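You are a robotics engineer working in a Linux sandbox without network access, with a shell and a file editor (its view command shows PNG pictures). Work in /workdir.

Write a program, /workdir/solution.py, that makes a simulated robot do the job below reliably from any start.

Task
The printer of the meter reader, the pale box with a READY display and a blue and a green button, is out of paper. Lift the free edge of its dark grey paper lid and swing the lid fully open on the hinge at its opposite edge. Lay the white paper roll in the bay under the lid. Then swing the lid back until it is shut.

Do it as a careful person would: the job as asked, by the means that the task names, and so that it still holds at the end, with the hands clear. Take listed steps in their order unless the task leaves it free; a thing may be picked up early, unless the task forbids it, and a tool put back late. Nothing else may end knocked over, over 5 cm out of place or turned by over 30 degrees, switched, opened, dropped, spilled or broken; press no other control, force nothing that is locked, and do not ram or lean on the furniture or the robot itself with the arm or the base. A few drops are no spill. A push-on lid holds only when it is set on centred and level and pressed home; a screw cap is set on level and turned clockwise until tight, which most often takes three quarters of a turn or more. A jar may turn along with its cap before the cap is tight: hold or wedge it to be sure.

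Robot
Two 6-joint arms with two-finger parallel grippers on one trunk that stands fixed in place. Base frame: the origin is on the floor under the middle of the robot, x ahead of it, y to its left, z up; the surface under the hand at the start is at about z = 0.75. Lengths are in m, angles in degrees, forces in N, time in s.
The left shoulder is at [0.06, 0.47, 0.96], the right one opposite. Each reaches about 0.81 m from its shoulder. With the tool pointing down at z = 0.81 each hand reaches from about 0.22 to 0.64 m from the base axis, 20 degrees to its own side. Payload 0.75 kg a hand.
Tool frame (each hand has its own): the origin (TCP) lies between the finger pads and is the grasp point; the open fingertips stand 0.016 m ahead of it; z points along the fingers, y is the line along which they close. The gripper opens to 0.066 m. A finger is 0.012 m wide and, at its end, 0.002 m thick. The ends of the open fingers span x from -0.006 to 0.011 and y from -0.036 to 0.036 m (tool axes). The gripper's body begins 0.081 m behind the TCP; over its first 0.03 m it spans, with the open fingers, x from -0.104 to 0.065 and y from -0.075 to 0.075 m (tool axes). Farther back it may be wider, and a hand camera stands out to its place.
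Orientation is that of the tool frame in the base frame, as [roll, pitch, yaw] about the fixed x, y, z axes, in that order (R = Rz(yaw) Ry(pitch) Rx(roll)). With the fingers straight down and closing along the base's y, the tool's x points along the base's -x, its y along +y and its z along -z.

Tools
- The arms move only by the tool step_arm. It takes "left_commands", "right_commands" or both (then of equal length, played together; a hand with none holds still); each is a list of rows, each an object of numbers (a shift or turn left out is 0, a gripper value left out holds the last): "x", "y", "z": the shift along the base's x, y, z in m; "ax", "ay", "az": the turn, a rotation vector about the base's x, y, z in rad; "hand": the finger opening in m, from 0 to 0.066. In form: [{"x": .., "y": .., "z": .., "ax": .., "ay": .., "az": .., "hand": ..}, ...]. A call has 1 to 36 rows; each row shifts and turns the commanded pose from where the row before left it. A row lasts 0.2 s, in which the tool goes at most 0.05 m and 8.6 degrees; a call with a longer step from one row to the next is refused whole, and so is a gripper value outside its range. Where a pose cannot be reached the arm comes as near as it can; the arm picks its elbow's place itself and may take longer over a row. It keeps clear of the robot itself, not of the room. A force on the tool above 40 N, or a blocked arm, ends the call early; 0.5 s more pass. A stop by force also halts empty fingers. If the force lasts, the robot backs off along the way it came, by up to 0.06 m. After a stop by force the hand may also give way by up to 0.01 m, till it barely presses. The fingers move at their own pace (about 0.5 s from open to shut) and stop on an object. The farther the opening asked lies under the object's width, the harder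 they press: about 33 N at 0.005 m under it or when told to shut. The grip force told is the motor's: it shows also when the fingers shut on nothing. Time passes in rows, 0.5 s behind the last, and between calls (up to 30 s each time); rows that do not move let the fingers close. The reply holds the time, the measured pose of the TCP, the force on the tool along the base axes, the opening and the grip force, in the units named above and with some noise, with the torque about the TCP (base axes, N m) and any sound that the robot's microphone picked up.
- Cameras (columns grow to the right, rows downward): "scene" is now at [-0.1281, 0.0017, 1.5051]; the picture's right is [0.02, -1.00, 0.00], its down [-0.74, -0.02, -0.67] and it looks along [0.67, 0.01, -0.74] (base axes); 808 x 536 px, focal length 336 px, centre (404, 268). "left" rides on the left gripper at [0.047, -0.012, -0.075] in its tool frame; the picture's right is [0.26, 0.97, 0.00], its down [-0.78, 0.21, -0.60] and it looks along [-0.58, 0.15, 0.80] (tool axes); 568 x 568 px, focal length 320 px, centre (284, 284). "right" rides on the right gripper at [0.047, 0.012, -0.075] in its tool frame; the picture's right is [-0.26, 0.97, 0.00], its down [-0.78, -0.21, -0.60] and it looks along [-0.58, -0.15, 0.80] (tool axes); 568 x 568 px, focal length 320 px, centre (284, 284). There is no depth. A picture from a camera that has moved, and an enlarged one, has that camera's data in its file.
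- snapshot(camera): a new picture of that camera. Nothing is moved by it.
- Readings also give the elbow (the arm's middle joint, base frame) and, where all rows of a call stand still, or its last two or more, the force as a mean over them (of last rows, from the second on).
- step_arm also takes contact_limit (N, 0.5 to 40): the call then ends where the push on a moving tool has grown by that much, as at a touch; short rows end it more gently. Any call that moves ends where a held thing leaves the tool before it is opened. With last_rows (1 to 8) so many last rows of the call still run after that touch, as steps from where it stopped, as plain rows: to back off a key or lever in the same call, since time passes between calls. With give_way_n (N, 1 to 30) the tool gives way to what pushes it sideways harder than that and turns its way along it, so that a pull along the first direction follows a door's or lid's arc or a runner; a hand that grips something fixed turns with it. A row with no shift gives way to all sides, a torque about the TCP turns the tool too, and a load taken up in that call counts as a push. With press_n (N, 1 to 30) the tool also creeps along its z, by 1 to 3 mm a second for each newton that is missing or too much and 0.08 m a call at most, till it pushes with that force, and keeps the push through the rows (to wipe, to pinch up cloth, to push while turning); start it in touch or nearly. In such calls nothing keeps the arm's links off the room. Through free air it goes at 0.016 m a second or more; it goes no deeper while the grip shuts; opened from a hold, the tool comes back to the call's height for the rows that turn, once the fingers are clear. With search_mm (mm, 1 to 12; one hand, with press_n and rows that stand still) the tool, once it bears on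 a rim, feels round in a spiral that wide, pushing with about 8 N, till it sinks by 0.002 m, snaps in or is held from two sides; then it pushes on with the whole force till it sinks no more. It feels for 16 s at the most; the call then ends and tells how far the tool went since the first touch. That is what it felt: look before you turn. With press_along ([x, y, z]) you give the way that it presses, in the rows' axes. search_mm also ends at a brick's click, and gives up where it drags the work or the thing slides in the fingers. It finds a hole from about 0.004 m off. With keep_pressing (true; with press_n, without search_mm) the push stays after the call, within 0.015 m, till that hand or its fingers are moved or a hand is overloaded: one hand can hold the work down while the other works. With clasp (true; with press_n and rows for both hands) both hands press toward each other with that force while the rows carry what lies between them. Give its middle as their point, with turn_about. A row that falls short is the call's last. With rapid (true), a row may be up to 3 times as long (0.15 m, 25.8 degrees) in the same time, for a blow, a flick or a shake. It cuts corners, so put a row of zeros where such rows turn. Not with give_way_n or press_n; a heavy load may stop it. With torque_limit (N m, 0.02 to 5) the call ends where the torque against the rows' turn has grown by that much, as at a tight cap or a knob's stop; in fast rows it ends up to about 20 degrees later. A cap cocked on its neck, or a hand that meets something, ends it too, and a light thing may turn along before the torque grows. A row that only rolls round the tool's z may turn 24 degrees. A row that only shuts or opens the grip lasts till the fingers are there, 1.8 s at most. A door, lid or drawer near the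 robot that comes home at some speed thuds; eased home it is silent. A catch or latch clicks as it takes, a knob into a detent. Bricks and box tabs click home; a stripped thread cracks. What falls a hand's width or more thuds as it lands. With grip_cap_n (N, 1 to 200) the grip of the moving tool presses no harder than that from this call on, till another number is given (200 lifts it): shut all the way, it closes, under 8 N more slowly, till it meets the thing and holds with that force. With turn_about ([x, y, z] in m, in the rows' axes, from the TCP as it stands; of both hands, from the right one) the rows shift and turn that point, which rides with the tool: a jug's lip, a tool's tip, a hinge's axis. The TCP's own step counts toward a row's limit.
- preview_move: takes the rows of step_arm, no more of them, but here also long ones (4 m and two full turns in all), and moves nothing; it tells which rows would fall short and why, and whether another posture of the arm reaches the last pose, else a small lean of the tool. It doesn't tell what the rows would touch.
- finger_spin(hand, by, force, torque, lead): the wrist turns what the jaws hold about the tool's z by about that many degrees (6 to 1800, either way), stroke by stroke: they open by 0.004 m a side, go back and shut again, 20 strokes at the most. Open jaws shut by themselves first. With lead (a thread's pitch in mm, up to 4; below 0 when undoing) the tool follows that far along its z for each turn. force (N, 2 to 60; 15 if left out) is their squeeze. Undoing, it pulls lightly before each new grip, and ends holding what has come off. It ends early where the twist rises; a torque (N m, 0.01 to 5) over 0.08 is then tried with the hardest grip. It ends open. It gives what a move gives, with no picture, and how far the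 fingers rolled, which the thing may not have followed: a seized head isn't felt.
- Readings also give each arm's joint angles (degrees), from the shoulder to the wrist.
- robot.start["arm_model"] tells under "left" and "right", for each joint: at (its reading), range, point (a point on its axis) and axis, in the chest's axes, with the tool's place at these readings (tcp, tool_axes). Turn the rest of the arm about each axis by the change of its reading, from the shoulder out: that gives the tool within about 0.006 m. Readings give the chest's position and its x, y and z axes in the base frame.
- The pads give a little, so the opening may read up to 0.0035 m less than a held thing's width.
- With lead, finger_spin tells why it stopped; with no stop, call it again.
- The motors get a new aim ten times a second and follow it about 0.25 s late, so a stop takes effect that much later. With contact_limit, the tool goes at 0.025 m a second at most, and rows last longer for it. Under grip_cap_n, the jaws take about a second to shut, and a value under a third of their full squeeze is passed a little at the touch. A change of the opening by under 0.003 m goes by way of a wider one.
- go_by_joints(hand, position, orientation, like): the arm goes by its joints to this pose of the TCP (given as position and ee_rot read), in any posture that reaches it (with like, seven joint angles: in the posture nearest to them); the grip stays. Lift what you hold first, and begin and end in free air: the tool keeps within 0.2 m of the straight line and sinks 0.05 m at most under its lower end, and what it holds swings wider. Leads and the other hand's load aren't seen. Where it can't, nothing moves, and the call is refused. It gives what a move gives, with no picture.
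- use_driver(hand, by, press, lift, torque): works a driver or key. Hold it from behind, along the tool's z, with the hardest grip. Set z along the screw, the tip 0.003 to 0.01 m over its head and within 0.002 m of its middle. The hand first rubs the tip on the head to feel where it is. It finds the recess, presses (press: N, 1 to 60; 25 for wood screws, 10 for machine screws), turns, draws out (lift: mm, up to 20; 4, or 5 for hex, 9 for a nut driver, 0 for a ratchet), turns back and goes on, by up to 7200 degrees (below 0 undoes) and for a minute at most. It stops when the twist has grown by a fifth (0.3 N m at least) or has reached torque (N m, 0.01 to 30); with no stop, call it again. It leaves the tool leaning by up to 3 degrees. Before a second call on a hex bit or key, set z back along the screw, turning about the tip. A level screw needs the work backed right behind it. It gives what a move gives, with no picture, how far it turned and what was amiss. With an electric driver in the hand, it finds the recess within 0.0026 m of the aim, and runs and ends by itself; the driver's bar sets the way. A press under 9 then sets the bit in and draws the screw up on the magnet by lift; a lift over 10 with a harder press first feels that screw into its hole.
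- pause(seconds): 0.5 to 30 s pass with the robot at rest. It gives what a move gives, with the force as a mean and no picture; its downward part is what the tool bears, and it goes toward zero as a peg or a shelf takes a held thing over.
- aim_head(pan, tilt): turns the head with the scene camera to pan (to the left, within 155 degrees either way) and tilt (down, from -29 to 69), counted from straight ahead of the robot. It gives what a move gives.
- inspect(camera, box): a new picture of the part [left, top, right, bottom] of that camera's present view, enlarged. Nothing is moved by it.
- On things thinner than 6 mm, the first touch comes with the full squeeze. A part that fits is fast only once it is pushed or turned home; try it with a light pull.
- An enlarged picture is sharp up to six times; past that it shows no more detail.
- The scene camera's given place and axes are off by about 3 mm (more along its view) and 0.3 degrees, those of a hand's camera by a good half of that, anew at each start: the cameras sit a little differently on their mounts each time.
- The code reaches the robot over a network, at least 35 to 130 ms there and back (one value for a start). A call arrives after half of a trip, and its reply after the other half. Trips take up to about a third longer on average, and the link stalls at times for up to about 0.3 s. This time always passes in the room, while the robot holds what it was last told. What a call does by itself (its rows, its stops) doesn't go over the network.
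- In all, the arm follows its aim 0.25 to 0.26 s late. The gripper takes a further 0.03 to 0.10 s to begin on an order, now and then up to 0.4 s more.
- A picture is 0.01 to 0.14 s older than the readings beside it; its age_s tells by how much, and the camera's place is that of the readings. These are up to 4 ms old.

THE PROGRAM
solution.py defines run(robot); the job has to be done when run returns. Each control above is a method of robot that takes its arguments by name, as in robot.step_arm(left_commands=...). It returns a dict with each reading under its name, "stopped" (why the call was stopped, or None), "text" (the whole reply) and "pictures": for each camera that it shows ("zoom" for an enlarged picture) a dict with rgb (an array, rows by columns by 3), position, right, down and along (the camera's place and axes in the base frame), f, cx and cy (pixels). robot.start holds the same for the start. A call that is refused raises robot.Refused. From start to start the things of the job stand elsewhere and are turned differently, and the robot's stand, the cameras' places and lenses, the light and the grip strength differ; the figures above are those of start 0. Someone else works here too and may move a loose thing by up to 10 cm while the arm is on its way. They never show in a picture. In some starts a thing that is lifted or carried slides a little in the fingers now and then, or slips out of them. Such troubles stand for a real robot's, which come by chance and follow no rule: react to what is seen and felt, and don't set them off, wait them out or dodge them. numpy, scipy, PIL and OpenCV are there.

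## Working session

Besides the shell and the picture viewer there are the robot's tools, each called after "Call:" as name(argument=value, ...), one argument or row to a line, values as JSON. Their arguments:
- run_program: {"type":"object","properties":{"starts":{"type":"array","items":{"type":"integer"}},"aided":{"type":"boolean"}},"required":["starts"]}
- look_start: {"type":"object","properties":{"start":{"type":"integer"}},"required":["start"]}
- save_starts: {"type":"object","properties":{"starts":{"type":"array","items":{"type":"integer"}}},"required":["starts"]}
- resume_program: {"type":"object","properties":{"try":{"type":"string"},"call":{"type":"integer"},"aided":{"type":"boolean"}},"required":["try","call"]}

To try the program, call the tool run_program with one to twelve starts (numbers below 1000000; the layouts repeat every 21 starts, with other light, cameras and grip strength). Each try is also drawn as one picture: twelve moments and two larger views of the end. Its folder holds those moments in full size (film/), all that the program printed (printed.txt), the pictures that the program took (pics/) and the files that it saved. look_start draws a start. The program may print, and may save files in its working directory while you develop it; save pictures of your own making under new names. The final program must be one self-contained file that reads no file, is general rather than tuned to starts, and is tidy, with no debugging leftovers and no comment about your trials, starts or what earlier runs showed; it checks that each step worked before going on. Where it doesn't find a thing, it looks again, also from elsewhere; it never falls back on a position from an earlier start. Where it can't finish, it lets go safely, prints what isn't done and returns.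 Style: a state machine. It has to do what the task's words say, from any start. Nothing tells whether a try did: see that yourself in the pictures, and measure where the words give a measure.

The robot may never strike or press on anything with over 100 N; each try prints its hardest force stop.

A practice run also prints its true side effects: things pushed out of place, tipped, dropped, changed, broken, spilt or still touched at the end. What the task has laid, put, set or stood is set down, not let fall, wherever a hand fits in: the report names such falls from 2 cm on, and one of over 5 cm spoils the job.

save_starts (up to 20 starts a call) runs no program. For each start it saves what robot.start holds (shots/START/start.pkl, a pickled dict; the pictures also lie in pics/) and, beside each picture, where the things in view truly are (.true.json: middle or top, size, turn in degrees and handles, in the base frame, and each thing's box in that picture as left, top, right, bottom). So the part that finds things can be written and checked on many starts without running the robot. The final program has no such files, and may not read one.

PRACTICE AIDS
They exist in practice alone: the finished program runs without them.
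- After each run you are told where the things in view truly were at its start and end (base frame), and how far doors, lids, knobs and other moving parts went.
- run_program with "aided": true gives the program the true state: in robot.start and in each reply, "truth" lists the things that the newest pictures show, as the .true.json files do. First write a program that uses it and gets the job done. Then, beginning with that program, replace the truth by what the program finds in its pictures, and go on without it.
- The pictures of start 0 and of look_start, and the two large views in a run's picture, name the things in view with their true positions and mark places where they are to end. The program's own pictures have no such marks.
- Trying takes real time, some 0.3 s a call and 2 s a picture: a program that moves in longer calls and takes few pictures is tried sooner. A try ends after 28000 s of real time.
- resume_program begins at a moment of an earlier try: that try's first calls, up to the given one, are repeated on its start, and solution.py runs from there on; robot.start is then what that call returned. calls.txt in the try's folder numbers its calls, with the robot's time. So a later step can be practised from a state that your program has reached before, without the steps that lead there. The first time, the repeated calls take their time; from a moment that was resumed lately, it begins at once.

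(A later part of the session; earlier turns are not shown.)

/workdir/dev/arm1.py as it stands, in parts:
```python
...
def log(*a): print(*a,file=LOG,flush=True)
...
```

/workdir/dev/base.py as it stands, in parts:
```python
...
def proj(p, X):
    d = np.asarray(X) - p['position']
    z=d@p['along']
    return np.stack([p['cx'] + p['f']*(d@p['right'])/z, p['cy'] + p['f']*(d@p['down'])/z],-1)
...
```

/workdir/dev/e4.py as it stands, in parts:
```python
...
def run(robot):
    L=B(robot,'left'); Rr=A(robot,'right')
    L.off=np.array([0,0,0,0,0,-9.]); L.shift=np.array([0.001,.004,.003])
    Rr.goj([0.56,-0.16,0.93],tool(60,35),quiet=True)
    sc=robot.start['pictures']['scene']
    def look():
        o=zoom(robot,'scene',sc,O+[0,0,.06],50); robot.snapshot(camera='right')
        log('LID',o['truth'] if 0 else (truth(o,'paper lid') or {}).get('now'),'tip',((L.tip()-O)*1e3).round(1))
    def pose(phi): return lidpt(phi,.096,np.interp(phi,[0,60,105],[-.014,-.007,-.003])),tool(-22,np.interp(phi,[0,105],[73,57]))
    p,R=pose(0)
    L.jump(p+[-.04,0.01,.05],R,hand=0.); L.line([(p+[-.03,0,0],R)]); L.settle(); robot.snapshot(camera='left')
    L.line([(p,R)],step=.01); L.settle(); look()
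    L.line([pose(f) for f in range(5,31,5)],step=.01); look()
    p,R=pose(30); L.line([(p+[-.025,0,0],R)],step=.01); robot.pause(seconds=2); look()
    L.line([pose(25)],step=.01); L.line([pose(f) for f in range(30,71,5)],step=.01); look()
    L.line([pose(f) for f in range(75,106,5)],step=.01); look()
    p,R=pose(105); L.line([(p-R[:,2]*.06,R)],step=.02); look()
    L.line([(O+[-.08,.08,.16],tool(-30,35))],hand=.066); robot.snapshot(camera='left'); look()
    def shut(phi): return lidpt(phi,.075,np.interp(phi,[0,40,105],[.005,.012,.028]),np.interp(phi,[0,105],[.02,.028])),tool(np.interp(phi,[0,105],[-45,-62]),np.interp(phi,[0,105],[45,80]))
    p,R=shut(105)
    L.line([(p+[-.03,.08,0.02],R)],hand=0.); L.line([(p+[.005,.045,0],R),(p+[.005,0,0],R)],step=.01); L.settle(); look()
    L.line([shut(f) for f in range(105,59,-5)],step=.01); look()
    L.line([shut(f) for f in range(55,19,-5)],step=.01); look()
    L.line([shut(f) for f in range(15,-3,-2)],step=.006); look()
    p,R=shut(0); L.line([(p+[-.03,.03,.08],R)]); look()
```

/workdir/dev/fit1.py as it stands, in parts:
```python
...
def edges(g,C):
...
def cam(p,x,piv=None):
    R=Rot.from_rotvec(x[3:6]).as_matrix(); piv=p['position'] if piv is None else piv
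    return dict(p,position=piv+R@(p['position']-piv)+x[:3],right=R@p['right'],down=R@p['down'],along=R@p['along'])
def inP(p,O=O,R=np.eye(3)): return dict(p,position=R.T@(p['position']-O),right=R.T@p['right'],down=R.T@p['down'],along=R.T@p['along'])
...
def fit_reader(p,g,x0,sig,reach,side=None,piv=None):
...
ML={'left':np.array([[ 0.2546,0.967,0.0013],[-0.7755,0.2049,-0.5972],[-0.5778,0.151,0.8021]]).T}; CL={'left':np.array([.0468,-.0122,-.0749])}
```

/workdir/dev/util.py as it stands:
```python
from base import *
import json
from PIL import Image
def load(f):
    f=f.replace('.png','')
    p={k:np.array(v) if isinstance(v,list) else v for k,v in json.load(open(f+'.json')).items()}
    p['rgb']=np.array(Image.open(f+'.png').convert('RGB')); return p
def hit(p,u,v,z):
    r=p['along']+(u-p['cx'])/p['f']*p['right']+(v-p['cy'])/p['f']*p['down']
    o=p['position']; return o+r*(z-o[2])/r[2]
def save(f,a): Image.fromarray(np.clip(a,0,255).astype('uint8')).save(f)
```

Call:
run_program(
  starts=[0,1,4,8],
)

```text
start 0: the program ran to its end; ended at 57 s after 45 calls; force stops 0; side effects: none; picture: runs/008_start0/film.png
truly, at the start (base frame, m): paper lid middle [0.62, 0.065, 0.835], turned to -0.0 degrees (shut 0.0, open 105.0); printer paper roll middle [0.274, -0.033, 0.771], turned -132.0 degrees; bench scale tare button middle [0.504, -0.15, 0.769], slid to -0.0 (shut 0.0, open 0.002); ultrasonic water meter middle [0.538, -0.307, 0.803], turned -90.0 degrees; bench scale middle [0.59, -0.095, 0.759], turned -90.0 degrees; read button middle [0.529, 0.19, 0.788], slid to -0.0 (shut 0.0, open 0.004); print button middle [0.529, 0.14, 0.788], slid to -0.0 (shut 0.0, open 0.004); tester clamp lever middle [0.55, 0.44, 0.846], turned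 to 0.0 degrees (shut 0.0, open 90.0); meter reader middle [0.588, 0.18, 0.791], turned -90.0 degrees; ultrasonic water meter middle [0.66, -0.307, 0.803], turned -90.0 degrees
truly, at the end (base frame, m): paper lid middle [0.62, 0.065, 0.835], turned to -0.0 degrees (shut 0.0, open 105.0); printer paper roll middle [0.274, -0.033, 0.771], turned -132.0 degrees; print button middle [0.529, 0.14, 0.788], slid to -0.0 (shut 0.0, open 0.004); read button middle [0.529, 0.19, 0.788], slid to -0.0 (shut 0.0, open 0.004); meter reader middle [0.588, 0.18, 0.791], turned -90.0 degrees; bench scale middle [0.59, -0.095, 0.759], turned -90.0 degrees; tester clamp lever middle [0.55, 0.44, 0.846], turned to 0.0 degrees (shut 0.0, open 90.0); spare meter lid middle [0.603, -0.495, 0.865], turned to -0.0 degrees (shut 0.0, open 265.0); worn fibre washer middle [0.739, 0.294, 0.755], turned -90.0 degrees; worn fibre washer middle [0.755, 0.267, 0.755], turned -90.0 degrees; scrap dish middle [0.755, 0.285, 0.763], turned -90.0 degrees; test record pad middle [0.8, 0.055, 0.754], turned -90.0 degrees; ink pad middle [0.765, -0.065, 0.756], turned -90.0 degrees; ultrasonic water meter middle [0.538, -0.307, 0.803], turned -90.0 degrees; worn fibre washer middle [0.771, 0.294, 0.755], turned -90.0 degrees; dial water meter middle [0.599, -0.495, 0.808], turned -90.0 degrees
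truly, parts that move: paper lid turns from 0 (shut) to 105 (open) degrees: -0 at the start, -0 to -0 on the way, -0 at the end; bench scale tare button slides from 0 (shut) to 2 (open) mm: -0 at the start, -0 to -0 on the way, -0 at the end; read button slides from 0 (shut) to 4 (open) mm: -0 at the start, -0 to -0 on the way, -0 at the end; print button slides from 0 (shut) to 4 (open) mm: -0 at the start, -0 to -0 on the way, -0 at the end; tester clamp lever turns from 0 (shut) to 90 (open) degrees: 0 at the start, 0 to 0 on the way, 0 at the end; spare meter lid turns from 0 (shut) to 265 (open) degrees: -0 at the start, -0 to -0 on the way, -0 at the end; tester clamp ram slides from 0 (shut) to 17 (open) mm: 0 at the start, 0 to 0 on the way, 0 at the end; hand pump lever turns from 0 (shut) to 35 (open) degrees: -0 at the start, -0 to -0 on the way, -0 at the end

start 1: the program ran to its end; ended at 54 s after 45 calls; force stops 0; side effects: none; picture: runs/008_start1/film.png
truly, at the start (base frame, m): paper lid middle [0.62, 0.065, 0.835], turned to -0.0 degrees (shut 0.0, open 105.0); printer paper roll middle [0.371, 0.147, 0.771], turned -178.0 degrees; bench scale tare button middle [0.504, -0.15, 0.769], slid to -0.0 (shut 0.0, open 0.002); print button middle [0.529, 0.14, 0.788], slid to -0.0 (shut 0.0, open 0.004); read button middle [0.529, 0.19, 0.788], slid to -0.0 (shut 0.0, open 0.004); ultrasonic water meter middle [0.538, -0.307, 0.803], turned -90.0 degrees
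truly, at the end (base frame, m): paper lid middle [0.62, 0.065, 0.835], turned to -0.0 degrees (shut 0.0, open 105.0); printer paper roll middle [0.371, 0.147, 0.771], turned -178.0 degrees; print button middle [0.529, 0.14, 0.788], slid to -0.0 (shut 0.0, open 0.004); read button middle [0.529, 0.19, 0.788], slid to -0.0 (shut 0.0, open 0.004); meter reader middle [0.588, 0.18, 0.791], turned -90.0 degrees; bench scale middle [0.59, -0.095, 0.759], turned -90.0 degrees; bench scale tare button middle [0.504, -0.15, 0.769], slid to -0.0 (shut 0.0, open 0.002); tester clamp lever middle [0.55, 0.439, 0.846], turned to 0.0 degrees (shut 0.0, open 90.0); spare meter lid middle [0.603, -0.495, 0.865], turned to -0.0 degrees (shut 0.0, open 265.0); worn fibre washer middle [0.739, 0.294, 0.755], turned -90.0 degrees; worn fibre washer middle [0.755, 0.267, 0.755], turned -90.0 degrees; scrap dish middle [0.755, 0.285, 0.763], turned -90.0 degrees; test record pad middle [0.8, 0.055, 0.754], turned -90.0 degrees; ink pad middle [0.765, -0.065, 0.756], turned -90.0 degrees; ultrasonic water meter middle [0.538, -0.307, 0.803], turned -90.0 degrees; worn fibre washer middle [0.771, 0.294, 0.755], turned -90.0 degrees
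truly, parts that move: paper lid turns from 0 (shut) to 105 (open) degrees: -0 at the start, -0 to -0 on the way, -0 at the end; bench scale tare button slides from 0 (shut) to 2 (open) mm: -0 at the start, -0 to -0 on the way, -0 at the end; print button slides from 0 (shut) to 4 (open) mm: -0 at the start, -0 to -0 on the way, -0 at the end; read button slides from 0 (shut) to 4 (open) mm: -0 at the start, -0 to -0 on the way, -0 at the end; spare meter lid turns from 0 (shut) to 265 (open) degrees: -0 at the start, -0 to -0 on the way, -0 at the end; tester clamp lever turns from 0 (shut) to 90 (open) degrees: 0 at the start, 0 to 0 on the way, 0 at the end; tester clamp ram slides from 0 (shut) to 17 (open) mm: 0 at the start, 0 to 0 on the way, 0 at the end; hand pump lever turns from 0 (shut) to 35 (open) degrees: -0 at the start, -0 to -0 on the way, -0 at the end

start 4: the program ran to its end; ended at 53 s after 45 calls; force stops 0; side effects: none; picture: runs/008_start4/film.png
truly, at the start (base frame, m): paper lid middle [0.62, 0.065, 0.835], turned to -0.0 degrees (shut 0.0, open 105.0); printer paper roll middle [0.325, 0.08, 0.771], turned -162.0 degrees; read button middle [0.529, 0.19, 0.788], slid to -0.0 (shut 0.0, open 0.004); print button middle [0.529, 0.14, 0.788], slid to -0.0 (shut 0.0, open 0.004); bench scale tare button middle [0.504, -0.15, 0.769], slid to -0.0 (shut 0.0, open 0.002); tester clamp lever middle [0.55, 0.44, 0.846], turned to 0.0 degrees (shut 0.0, open 90.0); meter reader middle [0.588, 0.18, 0.791], turned -90.0 degrees
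truly, at the end (base frame, m): paper lid middle [0.62, 0.065, 0.835], turned to -0.0 degrees (shut 0.0, open 105.0); printer paper roll middle [0.325, 0.08, 0.771], turned -162.0 degrees; paper roll bay top [0.623, 0.065, 0.78], turned -90.0 degrees; print button middle [0.529, 0.14, 0.788], slid to -0.0 (shut 0.0, open 0.004); read button middle [0.529, 0.19, 0.788], slid to -0.0 (shut 0.0, open 0.004); meter reader middle [0.588, 0.18, 0.791], turned -90.0 degrees; bench scale middle [0.59, -0.095, 0.759], turned -90.0 degrees; bench scale tare button middle [0.504, -0.15, 0.769], slid to -0.0 (shut 0.0, open 0.002); tester clamp lever middle [0.55, 0.44, 0.846], turned to 0.0 degrees (shut 0.0, open 90.0); spare meter lid middle [0.603, -0.495, 0.865], turned to -0.0 degrees (shut 0.0, open 265.0); worn fibre washer middle [0.739, 0.294, 0.755], turned -90.0 degrees; worn fibre washer middle [0.755, 0.267, 0.755], turned -90.0 degrees; ultrasonic water meter middle [0.538, -0.307, 0.803], turned -90.0 degrees; ink pad middle [0.765, -0.065, 0.756], turned -90.0 degrees; test record pad middle [0.8, 0.055, 0.754], turned -90.0 degrees; scrap dish middle [0.755, 0.285, 0.763], turned -90.0 degrees
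truly, parts that move: paper lid turns from 0 (shut) to 105 (open) degrees: -0 at the start, -0 to -0 on the way, -0 at the end; read button slides from 0 (shut) to 4 (open) mm: -0 at the start, -0 to -0 on the way, -0 at the end; print button slides from 0 (shut) to 4 (open) mm: -0 at the start, -0 to -0 on the way, -0 at the end; bench scale tare button slides from 0 (shut) to 2 (open) mm: -0 at the start, -0 to -0 on the way, -0 at the end; tester clamp lever turns from 0 (shut) to 90 (open) degrees: 0 at the start, 0 to 0 on the way, 0 at the end; spare meter lid turns from 0 (shut) to 265 (open) degrees: -0 at the start, -0 to -0 on the way, -0 at the end; tester clamp ram slides from 0 (shut) to 17 (open) mm: 0 at the start, 0 to 0 on the way, 0 at the end; hand pump lever turns from 0 (shut) to 35 (open) degrees: -0 at the start, -0 to -0 on the way, -0 at the end

start 8: the program ran to its end; ended at 53 s after 45 calls; force stops 0; side effects: none; picture: runs/008_start8/film.png
truly, at the start (base frame, m): paper lid middle [0.62, 0.065, 0.835], turned to -0.0 degrees (shut 0.0, open 105.0); printer paper roll middle [0.431, 0.05, 0.771], turned -3.0 degrees; bench scale tare button middle [0.504, -0.15, 0.769], slid to -0.0 (shut 0.0, open 0.002); ultrasonic water meter middle [0.538, -0.307, 0.803], turned -90.0 degrees; read button middle [0.529, 0.19, 0.788], slid to -0.0 (shut 0.0, open 0.004); print button middle [0.529, 0.14, 0.788], slid to -0.0 (shut 0.0, open 0.004); bench scale middle [0.59, -0.095, 0.759], turned -90.0 degrees; meter reader middle [0.588, 0.18, 0.791], turned -90.0 degrees; tester clamp lever middle [0.55, 0.44, 0.846], turned to 0.0 degrees (shut 0.0, open 90.0); ultrasonic water meter middle [0.66, -0.307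, 0.803], turned -90.0 degrees
truly, at the end (base frame, m): paper lid middle [0.62, 0.065, 0.835], turned to -0.0 degrees (shut 0.0, open 105.0); printer paper roll middle [0.431, 0.05, 0.771], turned -3.0 degrees; print button middle [0.529, 0.14, 0.788], slid to -0.0 (shut 0.0, open 0.004); read button middle [0.529, 0.19, 0.788], slid to -0.0 (shut 0.0, open 0.004); meter reader middle [0.588, 0.18, 0.791], turned -90.0 degrees; bench scale middle [0.59, -0.095, 0.759], turned -90.0 degrees; tester clamp lever middle [0.55, 0.44, 0.846], turned to 0.0 degrees (shut 0.0, open 90.0); spare meter lid middle [0.603, -0.495, 0.865], turned to -0.0 degrees (shut 0.0, open 265.0); worn fibre washer middle [0.739, 0.294, 0.755], turned -90.0 degrees; worn fibre washer middle [0.755, 0.267, 0.755], turned -90.0 degrees; test record pad middle [0.8, 0.055, 0.754], turned -90.0 degrees; scrap dish middle [0.755, 0.285, 0.763], turned -90.0 degrees; ink pad middle [0.765, -0.065, 0.756], turned -90.0 degrees; ultrasonic water meter middle [0.538, -0.307, 0.803], turned -90.0 degrees; worn fibre washer middle [0.771, 0.294, 0.755], turned -90.0 degrees; dial water meter middle [0.599, -0.495, 0.808], turned -90.0 degrees
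truly, parts that move: paper lid turns from 0 (shut) to 105 (open) degrees: -0 at the start, -0 to -0 on the way, -0 at the end; bench scale tare button slides from 0 (shut) to 2 (open) mm: -0 at the start, -0 to -0 on the way, -0 at the end; read button slides from 0 (shut) to 4 (open) mm: -0 at the start, -0 to -0 on the way, -0 at the end; print button slides from 0 (shut) to 4 (open) mm: -0 at the start, -0 to -0 on the way, -0 at the end; tester clamp lever turns from 0 (shut) to 90 (open) degrees: 0 at the start, 0 to 0 on the way, 0 at the end; spare meter lid turns from 0 (shut) to 265 (open) degrees: -0 at the start, -0 to -0 on the way, -0 at the end; tester clamp ram slides from 0 (shut) to 17 (open) mm: 0 at the start, 0 to 0 on the way, 0 at the end; hand pump lever turns from 0 (shut) to 35 (open) degrees: -0 at the start, -0 to -0 on the way, -0 at the end
```

```bash
cd /workdir/dev; cat >> fit1.py <<'EOF'
def blobs(rgb):
    R,Gc,B=np.log(cv2.GaussianBlur(rgb.astype('f4'),(0,0),.8)+12).transpose(2,0,1); out=[]
    for m in ((Gc-np.maximum(R,B)>.22)&(Gc>4),(B-R>.55)&(B-Gc>.15)&(B>4.2)):
        n,_,st,c=cv2.connectedComponentsWithStats(m.astype('u1'))
        out.append([(c[i]+.5,st[i,4]) for i in range(1,n) if st[i,4]>=6])
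    return out
def rays(p,uv):
    uv=np.atleast_2d(uv); r=p['along']+(uv[:,:1]-p['cx'])/p['f']*p['right']+(uv[:,1:]-p['cy'])/p['f']*p['down']; return r/np.linalg.norm(r,axis=1,keepdims=True)
BT=np.array([[-.094,.075,.007],[-.094,.125,.007]])
def hand_fit(p,g,side='left'):
    R=np.c_[p['right'],p['down'],p['along']]@ML['left'].T; piv=p['position']-R@CL['left']
    gs,bs=blobs(p['rgb']); best=None; dist=np.linalg.norm(BT-p['position'],axis=1); area=np.pi*(p['f']*.0105/dist)**2
    for cg,ag in gs:
        for cb,ab in bs:
            if not(.4<ag/area[0]<2.5 and .4<ab/area[1]<2.5): continue
            if np.abs(proj(p,BT)-[cg,cb]).max()>110: continue
            s=least_squares(lambda x:np.r_[(proj(cam(p,x,piv),BT)-[cg,cb]).ravel()/1.5,x[:3]/.005,x[3:]/.07],np.zeros(6),x_scale=.01)
            if best is None or s.cost<best.cost: best=s
    x0=np.zeros(6) if best is None else best.x
    r=fit_reader(p,g,x0,[.005]*3+[.02]*3,24,side,piv)
    if r: r.update(piv=piv,R=R,blob=best is not None)
    return r
EOF
cat > an.py <<'EOF'
from fit1 import *
import glob,time
data={}
for f in sorted(glob.glob('../runs/008*/views.pkl')):
    D=pickle.load(open(f,'rb')); rows=[]; t=time.time()
    for o in D:
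        p=inP(o['pictures']['left']); r=hand_fit(p,G)
        rows.append(({k:v for k,v in o.items() if k.startswith('left')},p,r))
    data[f]=rows; print(f,time.time()-t,[(r['n'],round(float(r['inl']),2)) if r else None for _,_,r in rows])
g=dict(G); free=[k for k in g if k not in('bx','gy','by','pz','hx1','tz0','tz1','tx')]
use=[(p,r) for rows in data.values() for _,p,r in rows if r and r['inl']>.7]
for it in range(3):
    H=np.zeros((len(free),)*2); b=np.zeros(len(free))
    for p,r in use:
        u=r['use']; F=lambda gg,x:((proj(cam(p,x,r['piv']),edges(gg,r['C'])[u,:3])-r['f'][u])*r['nrm'][u]).sum(1)
        for _ in range(2):
            e=F(g,r['x']); Jx=np.stack([(F(g,r['x']+d*1e-5)-e)*1e5 for d in np.eye(6)],1); r['x']=r['x']-np.linalg.lstsq(Jx,e,rcond=None)[0]
        e=F(g,r['x']); Jg=np.stack([(F(dict(g,**{k:g[k]+1e-5}),r['x'])-e)*1e5 for k in free],1)
        Jg-=Jx@np.linalg.lstsq(Jx,Jg,rcond=None)[0]; H+=Jg.T@Jg; b+=Jg.T@e
    d=-np.linalg.solve(H+1e4*np.eye(len(free)),b)
    for k,v in zip(free,d): g[k]+=v
print({k:round(float(v)*1e3,2) for k,v in g.items()})
pickle.dump((g,data),open('an.pkl','wb'))
EOF
time python3 an.py
```

```text
../runs/008_start0/views.pkl 0.960700273513794 [(274, 0.92), (174, 0.99), (286, 0.95), (281, 0.76), (267, 0.94), (294, 0.68), (280, 0.86), (232, 0.81), (286, 0.95), (285, 0.94), (276, 0.92), (214, 0.96), (274, 1.0), (219, 0.98), (256, 1.0), (284, 0.98), (311, 0.98), (212, 0.98), (189, 0.79), (308, 0.99), (173, 0.99), (242, 0.9), (255, 0.94)]
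../runs/008_start1/views.pkl 0.8870072364807129 [(288, 0.92), (169, 1.0), (260, 0.96), (253, 0.74), (254, 0.93), (290, 0.64), (246, 0.86), (244, 0.82), (279, 0.96), (257, 0.94), (268, 0.89), (213, 0.96), (281, 1.0), (200, 0.96), (210, 0.99), (293, 0.97), (310, 0.99), (219, 0.96), (187, 0.91), (312, 0.99), (185, 0.99), (242, 0.93), (246, 0.97)]
../runs/008_start4/views.pkl 0.8410089015960693 [(305, 1.0), (233, 1.0), (231, 0.95), (163, 0.74), (277, 0.99), (281, 0.75), (212, 0.94), (279, 0.85), (298, 0.99), (223, 0.98), (278, 0.97), (244, 1.0), (309, 1.0), (236, 0.98), (217, 1.0), (261, 0.96), (247, 0.98), (223, 0.98), (193, 0.87), (303, 0.99), (184, 0.99), (277, 0.97), (294, 1.0)]
../runs/008_start8/views.pkl 0.8983938694000244 [(295, 0.94), (235, 0.97), (239, 0.95), (186, 0.72), (271, 0.93), (294, 0.68), (258, 0.9), (275, 0.8), (312, 0.95), (247, 0.98), (293, 0.9), (228, 0.97), (301, 1.0), (205, 0.97), (232, 0.97), (268, 0.96), (262, 1.0), (220, 0.97), (264, 0.91), (299, 0.99), (195, 0.98), (277, 0.96), (294, 0.93)]
{'px0': -70.41, 'px1': 43.99, 'py0': 82.26, 'py1': 271.64, 'ox0': -63.33, 'ox1': 36.9, 'oy0': 90.21, 'oy1': 263.54, 'ow': 1.14, 'dx0': -111.08, 'dx1': -81.1, 'dy0': 158.0, 'dy1': 267.82, 'hx0': -44.85, 'hx1': 47.0, 'hy1': 46.29, 'br': 10.79, 'bz': 10.37, 'bx': -94.0, 'gy': 75.0, 'by': 125.0, 'pz': 0.5, 'tz0': 3.0, 'tz1': 5.5, 'tx': -46.0}
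real	0m10.092s
user	0m13.270s
sys	0m0.504s
```

```bash
cd /workdir; ls; ls dev runs; cat dev/base.py
```

```text
dev
mos.py
pics
runs
shots
solution.py
start0
dev:
an.pkl
an.py
arm1.py
ba.pkl
ba.py
base.py
e2.py
e3.py
e4.py
e5.py
fit0.py
fit1.py
util.py
views.py

runs:
003_start0
004_start0
005_start0
005_start1
005_start2
006_start3
007_start0
008_start0
008_start1
008_start4
008_start8
import numpy as np, cv2, pickle
from scipy.spatial.transform import Rotation as Rot
np.set_printoptions(precision=4, suppress=True, linewidth=160)
def rx(a): a=np.radians(a); c,s=np.cos(a),np.sin(a); return np.array([[1,0,0],[0,c,-s],[0,s,c]])
def ry(a): a=np.radians(a); c,s=np.cos(a),np.sin(a); return np.array([[c,0,s],[0,1,0],[-s,0,c]])
def rz(a): a=np.radians(a); c,s=np.cos(a),np.sin(a); return np.array([[c,-s,0],[s,c,0],[0,0,1]])
def proj(p, X):
    d = np.asarray(X) - p['position']
    z=d@p['along']
    return np.stack([p['cx'] + p['f']*(d@p['right'])/z, p['cy'] + p['f']*(d@p['down'])/z],-1)
def tool(az, tilt, roll=0): return rz(az)@ry(180-tilt)@rz(roll)
L1,L2,L3,OFF=0.30594,0.3,0.2,11.31
LO=np.array([-175,-104,2,-175,-105,-175.]); HI=np.array([175,70,178,175,126,175.])
SH={'left':np.array([0.06,0.47,0.96]),'right':np.array([0.06,-0.47,0.96])}
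def canon(side,q):
    s=-1 if side=='left' else 1
    return np.array([s*q[0],q[1],q[3],s*q[4],q[5],s*q[6]])
def uncanon(side,a):
    s=-1 if side=='left' else 1
    return [float(v) for v in (s*a[0],a[1],0,a[2],s*a[3],a[4],s*a[5])]
def fk(side,a):
    R1=rz(a[0]); e=SH[side]+R1@ry(a[1]+OFF)[:,2]*L1
    R3=R1@ry(a[1]+a[2]); w=e+R3[:,2]*L2
    R=R3@rz(a[3])@ry(a[4])@rz(a[5])
    return w+R[:,2]*L3,R
def ik(side,p,R):
    w=p-R[:,2]*L3-SH[side]; d=np.linalg.norm(w)
    if d>L1+L2-1e-4: return []
    a1=np.degrees(np.arctan2(w[1],w[0]))
    bend=np.degrees(np.arccos((d*d-L1*L1-L2*L2)/(2*L1*L2)))
    up=np.degrees(np.arctan2(np.hypot(w[0],w[1]),w[2])-np.arccos((d*d+L1*L1-L2*L2)/(2*d*L1)))
    a2=up-OFF; a3=bend+OFF
    M=(rz(a1)@ry(a2+a3)).T@R
    out=[]
    for s in (1,-1):
        a5=np.degrees(np.arctan2(s*np.hypot(M[0,2],M[1,2]),M[2,2]))
        a4=np.degrees(np.arctan2(s*M[1,2],s*M[0,2])); a6=np.degrees(np.arctan2(s*M[2,1],-s*M[2,0]))
        out.append(np.array([a1,a2,a3,a4,a5,a6]))
    return out
class A:
    def __init__(s, robot, side):
        s.r=robot; s.side=side; s.read(robot.start); s.p=s.mp.copy(); s.R=s.mR.copy()
    def read(s,o):
        s.o=o
        s.mp=np.array(o[s.side+'_position']); s.mR=Rot.from_euler('xyz',o[s.side+'_ee_rot'],degrees=True).as_matrix(); s.a=canon(s.side,o[s.side+'_joint angles'])
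    def path(s,poses,hand=None,hold=2,quiet=False,**kw):
        rows=[]
        for p,R in poses:
            row=dict(zip(['x','y','z','ax','ay','az'],map(float,np.r_[p-s.p,Rot.from_matrix(R@s.R.T).as_rotvec()])))
            if hand is not None: row['hand']=hand
            rows.append(row); s.p=np.array(p); s.R=R
        rows+=[{}]*hold
        for i in range(0,len(rows),36):
            o=s.r.step_arm(**{s.side+'_commands':rows[i:i+36]},**kw); s.read(o)
            if o['stopped']:
                print('STOPPED',o['stopped']); s.p=s.mp.copy(); s.R=s.mR.copy(); break
        if not quiet: print(s.side,'t',o['time_s'],'cmd',s.p,'err mm',((s.mp-s.p)*1e3).round(1),'deg',np.degrees(Rot.from_matrix(s.mR@s.R.T).as_rotvec()).round(1),'F',o[s.side+'_wrist_force'],'gap',o[s.side+'_finger_gap'],'a',s.a, [l for l in o['text'].split('\n') if 'sound' in l or 'heard' in l or 'short' in l])
        return o
    def go(s,p,R,hand=None,step=0.03,**kw):
        p=np.array(p,float); d=p-s.p; rv=Rot.from_matrix(R@s.R.T).as_rotvec()
        n=int(max(1,np.ceil(np.linalg.norm(d)/step),np.ceil(np.linalg.norm(rv)/0.12)))
        return s.path([(s.p+d*k/n,Rot.from_rotvec(rv*k/n).as_matrix()@s.R) for k in range(1,n+1)],hand,**kw)
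    def goj(s,p,R,branch=0,hand=None,**kw):
        a0=min(ik(s.side,s.p,s.R),key=lambda a:np.abs(a-s.a).sum()); a1=ik(s.side,np.array(p,float),R)[branch]
        assert (a1>LO).all() and (a1<HI).all(),a1
        fine=[fk(s.side,a0+(a1-a0)*t) for t in np.linspace(0,1,41)]
        m=max(max(np.linalg.norm(b[0]-a[0])/0.035,Rot.from_matrix(b[1]@a[1].T).magnitude()/0.12) for a,b in zip(fine,fine[1:]))*40
        n=int(np.ceil(max(m,np.abs(a1-a0).max()/10,1)))
        return s.path([fk(s.side,a0+(a1-a0)*k/n) for k in range(1,n+1)],hand,**kw)
def zoom(robot,cam,pic,X,half):
    c=proj(pic,X); h,w=pic['rgb'].shape[:2]; hy=half*h/w
    return robot.inspect(camera=cam,box=[int(c[0]-half),int(c[1]-hy),int(c[0]+half),int(c[1]+hy)])
```

```bash
cd /workdir; cat dev/arm1.py; cat dev/fit1.py
```

```text
BAND=np.array([.22,1.25,.45,.1,.25,.1])
TIP=np.array([.003,0,.016])
LOG=open('log.txt','w')
def log(*a): print(*a,file=LOG,flush=True)
class B(A):
    def __init__(s,robot,side):
        A.__init__(s,robot,side); s.off=np.zeros(6); s.bias=np.zeros(6); s.s=np.zeros(6); s.shift=np.zeros(3)
    def now(s): return min(ik(s.side,s.mp,s.mR),key=lambda a:np.abs(a-s.a).sum())
    def true(s):
        p,R=fk(s.side,s.now()+s.off); return p+s.shift,R
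    def tip(s):
        p,R=s.true(); return p+R@TIP
    def joints(s,tip,R,like):
        return min(ik(s.side,tip-R@TIP-s.shift,R),key=lambda a:np.abs(a-s.off-like).sum())-s.off
    def follow(s,Q,hand=None,step=.02,**kw):
        a=s.now(); C=[]; pts=[a]
        for q in Q:
            p0,R0=fk(s.side,pts[-1]); p1,R1=fk(s.side,q); d=q-pts[-1]
            n=int(np.ceil(max(np.linalg.norm(p1-p0)/step,np.abs(d).max()/(step*250),1e-3))); b=pts[-1]
            pts+=[b+d*k/n for k in range(1,n+1)]
        moved=np.zeros(6)
        for k,(u,v) in enumerate(zip(pts,pts[1:])):
            d=v-u; sg=np.where(np.abs(d)>.04,np.sign(d),s.s); moved=np.where(sg==s.s,moved,0)+np.abs(d); 
            if k==0 and (sg!=s.s)[:3].any(): C.append(u-s.bias+BAND*sg)
            s.s=sg; C.append(v-s.bias+BAND*sg)
        poses=[]; p,R=s.p,s.R
        for c in C:
            p1,R1=fk(s.side,c); rv=Rot.from_matrix(R1@R.T).as_rotvec(); n=int(np.ceil(max(np.linalg.norm(p1-p)/.048,np.linalg.norm(rv)/.145,1e-3)))
            poses+=[(p+(p1-p)*k/n,Rot.from_rotvec(rv*k/n).as_matrix()@R) for k in range(1,n+1)]; p,R=p1,R1
        o=s.path(poses,hand,hold=0,quiet=True,**kw)
        e=s.now()-pts[-1]
        if not o['stopped']: s.bias+=np.clip(e,-1.5,1.5)*np.where(moved>.04,1,0)*[1,1,1,.6,.8,.6]
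        s.err=fk(s.side,s.now())[0]-fk(s.side,pts[-1])[0]
        log('t',o['time_s'],'err',(s.err*1e3).round(1),'je',e.round(1),'bias',s.bias.round(1),'a',s.a,'F',o[s.side+'_wrist_force'],'gap',o[s.side+'_finger_gap'],o['stopped'] or '',[l for l in o['text'].split('\n') if 'sound' in l or 'hear' in l or 'short' in l])
        return o
    def line(s,W,**kw):
        Q=[]; a=s.now(); p,R=s.tip(),s.true()[1]
        for p1,R1 in W:
            rv=Rot.from_matrix(R1@R.T).as_rotvec(); st=kw.get('step',.02); n=int(np.ceil(max(np.linalg.norm(p1-p)/st,np.linalg.norm(rv)/(st*4),1e-3)))
            for k in range(1,n+1):
                a=s.joints(p+(p1-p)*k/n,Rot.from_rotvec(rv*k/n).as_matrix()@R,a); Q.append(a)
            p,R=p1,R1
        s.goal=Q[-1]
        return s.follow(Q,**kw)
    def jump(s,tip,R,branch=0,**kw):
        s.goal=ik(s.side,tip-R@TIP-s.shift,R)[branch]-s.off
        return s.follow([s.goal],step=.035,**kw)
    def settle(s,tol=.0015):
        for i in range(3):
            if np.linalg.norm(s.err)<tol: break
            s.follow([s.goal])
def truth(o,name):
    for t in o.get('truth') or []:
        if isinstance(t,dict) and t['name']==name: return t
from util import *
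from scipy.ndimage import map_coordinates, gaussian_filter, gaussian_filter1d
from scipy.optimize import least_squares
O=np.array([0.623,0.065,0.78])
G=dict(px0=-.0705,px1=.0437,py0=.0822,py1=.2722,ox0=-.0635,ox1=.0368,oy0=.0905,oy1=.264,ow=.0007,dx0=-.1111,dx1=-.0811,dy0=.1582,dy1=.2683,hx0=-.045,hx1=.047,hy1=.0465,br=.0108,bz=.0105,bx=-.094,gy=.075,by=.125,pz=0.0005,tz0=.003,tz1=.0055,tx=-.046)
FING={'left':[np.array([(192,173),(192,215),(32,515),(-5,525),(-5,180)]),np.array([(390,226),(575,328),(575,575),(455,575),(420,535),(368,259)])]}
FING['right']=[np.c_[568-f[:,0],f[:,1]] for f in FING['left']]
def seg(a,b,n,bright):
    a,b=np.array(a,float),np.array(b,float); t=np.linspace(.08,.92,n)[:,None]
    return np.c_[a+(b-a)*t,np.tile((b-a)/np.linalg.norm(b-a),(n,1)),np.tile(bright,(n,1))]
def rect(x0,x1,y0,y1,z,n,m,s=1):
    return [seg((x0,y0,z),(x0,y1,z),n,(-s,0,0)),seg((x1,y0,z),(x1,y1,z),n,(s,0,0)),seg((x0,y0,z),(x1,y0,z),m,(0,-s,0)),seg((x0,y1,z),(x1,y1,z),m,(0,s,0))]
def edges(g,C):
    E=rect(g['px0'],g['px1'],g['py0'],g['py1'],g['pz'],30,22)+rect(g['dx0'],g['dx1'],g['dy0'],g['dy1'],g['pz'],14,5)
    for s in (1,-1):
        w=s*g['ow']; E+=rect(g['ox0']+w,g['ox1']-w,g['oy0']+w,g['oy1']-w,g['pz'],14,10,s)
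    if C[0]<-.06: E.append(seg((g['hx0'],-.047,0),(g['hx0'],.047,0),24,(-1,0,0)))
    if C[1]>.06: E.append(seg((g['hx0'],g['hy1'],0),(g['hx1'],g['hy1'],0),24,(0,1,0)))
    elif C[0]<-.06 and C[1]<.04: E.append(seg((g['hx0'],g['hy1'],0),(g['hx0'],g['hy1'],.014),6,(0,1,0)))
    for y in (g['gy'],g['by']):
        c=np.array([g['bx'],y,g['bz']]); h=np.arctan2(*(c-C)[1::-1])
        for a in h+np.radians(np.linspace(-80,80,13)):
            d=np.array([np.cos(a),np.sin(a),0]); E.append(np.r_[c+d*g['br'],-d[1],d[0],0,d][None])
    return np.vstack(E)
def cam(p,x,piv=None):
    R=Rot.from_rotvec(x[3:6]).as_matrix(); piv=p['position'] if piv is None else piv
    return dict(p,position=piv+R@(p['position']-piv)+x[:3],right=R@p['right'],down=R@p['down'],along=R@p['along'])
def inP(p,O=O,R=np.eye(3)): return dict(p,position=R.T@(p['position']-O),right=R.T@p['right'],down=R.T@p['down'],along=R.T@p['along'])
def align(im,mask,model,x0,sig,reach,rng=np.random.default_rng(0),ret=False):
    """model(x,xref)->uv, uv along, uv bright"""
    x=np.array(x0,float); h,w=im.shape; D=len(x)
    for rch,search in ((reach,True),(4,False),(3,False)):
        uv,t,b=model(x,x); t=t-uv; t/=np.linalg.norm(t,axis=1,keepdims=True)+1e-12
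        n=t[:,::-1]*[1,-1]; n*=np.sign(((b-uv)*n).sum(1))[:,None]
        ok=np.isfinite(uv).all(1)&(uv>3).all(1)&(uv<[w-3,h-3]).all(1)
        ok[ok]=~mask[uv[ok,1].astype(int),uv[ok,0].astype(int)]
        if ok.sum()<20: return None
        J=np.stack([((model(x+e*sig*.01,x)[0]-uv)*n).sum(1)[ok]*100 for e in np.eye(D)],1)
        s=np.arange(-rch-1,rch+1.01,.5); P=uv[ok,None]+s[None,:,None]*n[ok,None]-.5
        prof=sum(map_coordinates(im,(P+k*t[ok,None])[...,::-1].transpose(2,0,1),order=1,mode='nearest') for k in(-1.5,0,1.5))/3
        gr=prof[:,2:]-prof[:,:-2]; s=s[1:-1]; i=np.arange(len(gr)); u0=(x-x0)/sig
        if search:
            resp=np.tanh(np.maximum(gr,0)/8); pop=rng.normal(size=(1500,D))
            for blur in np.geomspace(max(rch/4,1),.6,10):
                sm=gaussian_filter1d(resp,blur*2,axis=1,mode='constant')
                sc=sm[i,np.clip(np.rint((pop@J.T+rch)*2).astype(int),0,len(s)-1)].sum(1)-.3*(pop**2).sum(1)
                el=pop[np.argsort(-sc)[:60]]
                pop=np.vstack([el,el[rng.integers(60,size=900)]+.6*(el[rng.integers(60,size=900)]-el[rng.integers(60,size=900)])])
            x=x+el[0]*sig; continue
        k=(gr*np.exp(-.5*(s/(rch/2))**2))[:,1:-1].argmax(1)+1
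        for _ in range(2): k=np.clip(k+np.sign(gr[i,k+1]-gr[i,k-1]).astype(int)*(np.maximum(gr[i,k+1],gr[i,k-1])>gr[i,k]),1,len(s)-2)
        a,b,c=gr[i,k-1],gr[i,k],gr[i,k+1]
        d=s[k]+.5*np.clip(.5*(a-c)/np.minimum(a-2*b+c,-1e-6),-1,1); good=b>3; u=np.zeros(D)
        for sc in (1.5,1,.7,.5,.5):
            wt=good/(1+((J@u-d)/sc)**2); H=(J.T*wt)@J
            u=np.linalg.solve(H+np.eye(D)*.25,(J.T*wt)@d-.25*u0)
        x=x+u*sig
    r=J@u-d; inl=good&(np.abs(r)<.8)
    f=uv.copy(); f[ok]+=d[:,None]*n[ok]; use=ok.copy(); use[ok]=inl
    return dict(x=x,n=int(ok.sum()),inl=inl.mean(),med=np.median(np.abs(r[inl])) if inl.any() else 9,cov=np.linalg.inv(H+np.eye(D)*.25)*np.outer(sig,sig),f=f,nrm=n,use=use,ok=ok,uv=uv)
def projn(p,X):
    uv=proj(p,X); uv[(X-p['position'])@p['along']<.01]=np.nan; return uv
def fit_reader(p,g,x0,sig,reach,side=None,piv=None):
    im=gaussian_filter(p['rgb'][...,0].astype('f4'),.7); mask=np.zeros(im.shape,'u1')
    if side: cv2.fillPoly(mask,FING[side],1)
    E=edges(g,cam(p,x0,piv)['position'])
    def model(x,_):
        q=cam(p,x,piv); return projn(q,E[:,:3]),projn(q,E[:,:3]+1e-4*E[:,3:6]),projn(q,E[:,:3]+1e-4*E[:,6:])
    r=align(im,mask>0,model,x0,np.array(sig),reach)
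    if r: r['C']=cam(p,x0,piv)['position']
    return r
def draw(p,r):
    im=p['rgb'].copy()
    for uv,o,u in zip(r['uv'],r['ok'],r['use']):
        if o: cv2.circle(im,tuple(int(v) for v in uv),1,(255,0,0) if u else (255,255,0),-1)
    return im
ML={'left':np.array([[ 0.2546,0.967,0.0013],[-0.7755,0.2049,-0.5972],[-0.5778,0.151,0.8021]]).T}; CL={'left':np.array([.0468,-.0122,-.0749])}
def blobs(rgb):
    R,Gc,B=np.log(cv2.GaussianBlur(rgb.astype('f4'),(0,0),.8)+12).transpose(2,0,1); out=[]
    for m in ((Gc-np.maximum(R,B)>.22)&(Gc>4),(B-R>.55)&(B-Gc>.15)&(B>4.2)):
        n,_,st,c=cv2.connectedComponentsWithStats(m.astype('u1'))
        out.append([(c[i]+.5,st[i,4]) for i in range(1,n) if st[i,4]>=6])
    return out
def rays(p,uv):
    uv=np.atleast_2d(uv); r=p['along']+(uv[:,:1]-p['cx'])/p['f']*p['right']+(uv[:,1:]-p['cy'])/p['f']*p['down']; return r/np.linalg.norm(r,axis=1,keepdims=True)
BT=np.array([[-.094,.075,.007],[-.094,.125,.007]])
def hand_fit(p,g,side='left'):
    R=np.c_[p['right'],p['down'],p['along']]@ML['left'].T; piv=p['position']-R@CL['left']
    gs,bs=blobs(p['rgb']); best=None; dist=np.linalg.norm(BT-p['position'],axis=1); area=np.pi*(p['f']*.0105/dist)**2
    for cg,ag in gs:
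        for cb,ab in bs:
            if not(.4<ag/area[0]<2.5 and .4<ab/area[1]<2.5): continue
            if np.abs(proj(p,BT)-[cg,cb]).max()>110: continue
            s=least_squares(lambda x:np.r_[(proj(cam(p,x,piv),BT)-[cg,cb]).ravel()/1.5,x[:3]/.005,x[3:]/.07],np.zeros(6),x_scale=.01)
            if best is None or s.cost<best.cost: best=s
    x0=np.zeros(6) if best is None else best.x
    r=fit_reader(p,g,x0,[.005]*3+[.02]*3,24,side,piv)
    if r: r.update(piv=piv,R=R,blob=best is not None)
    return r
```

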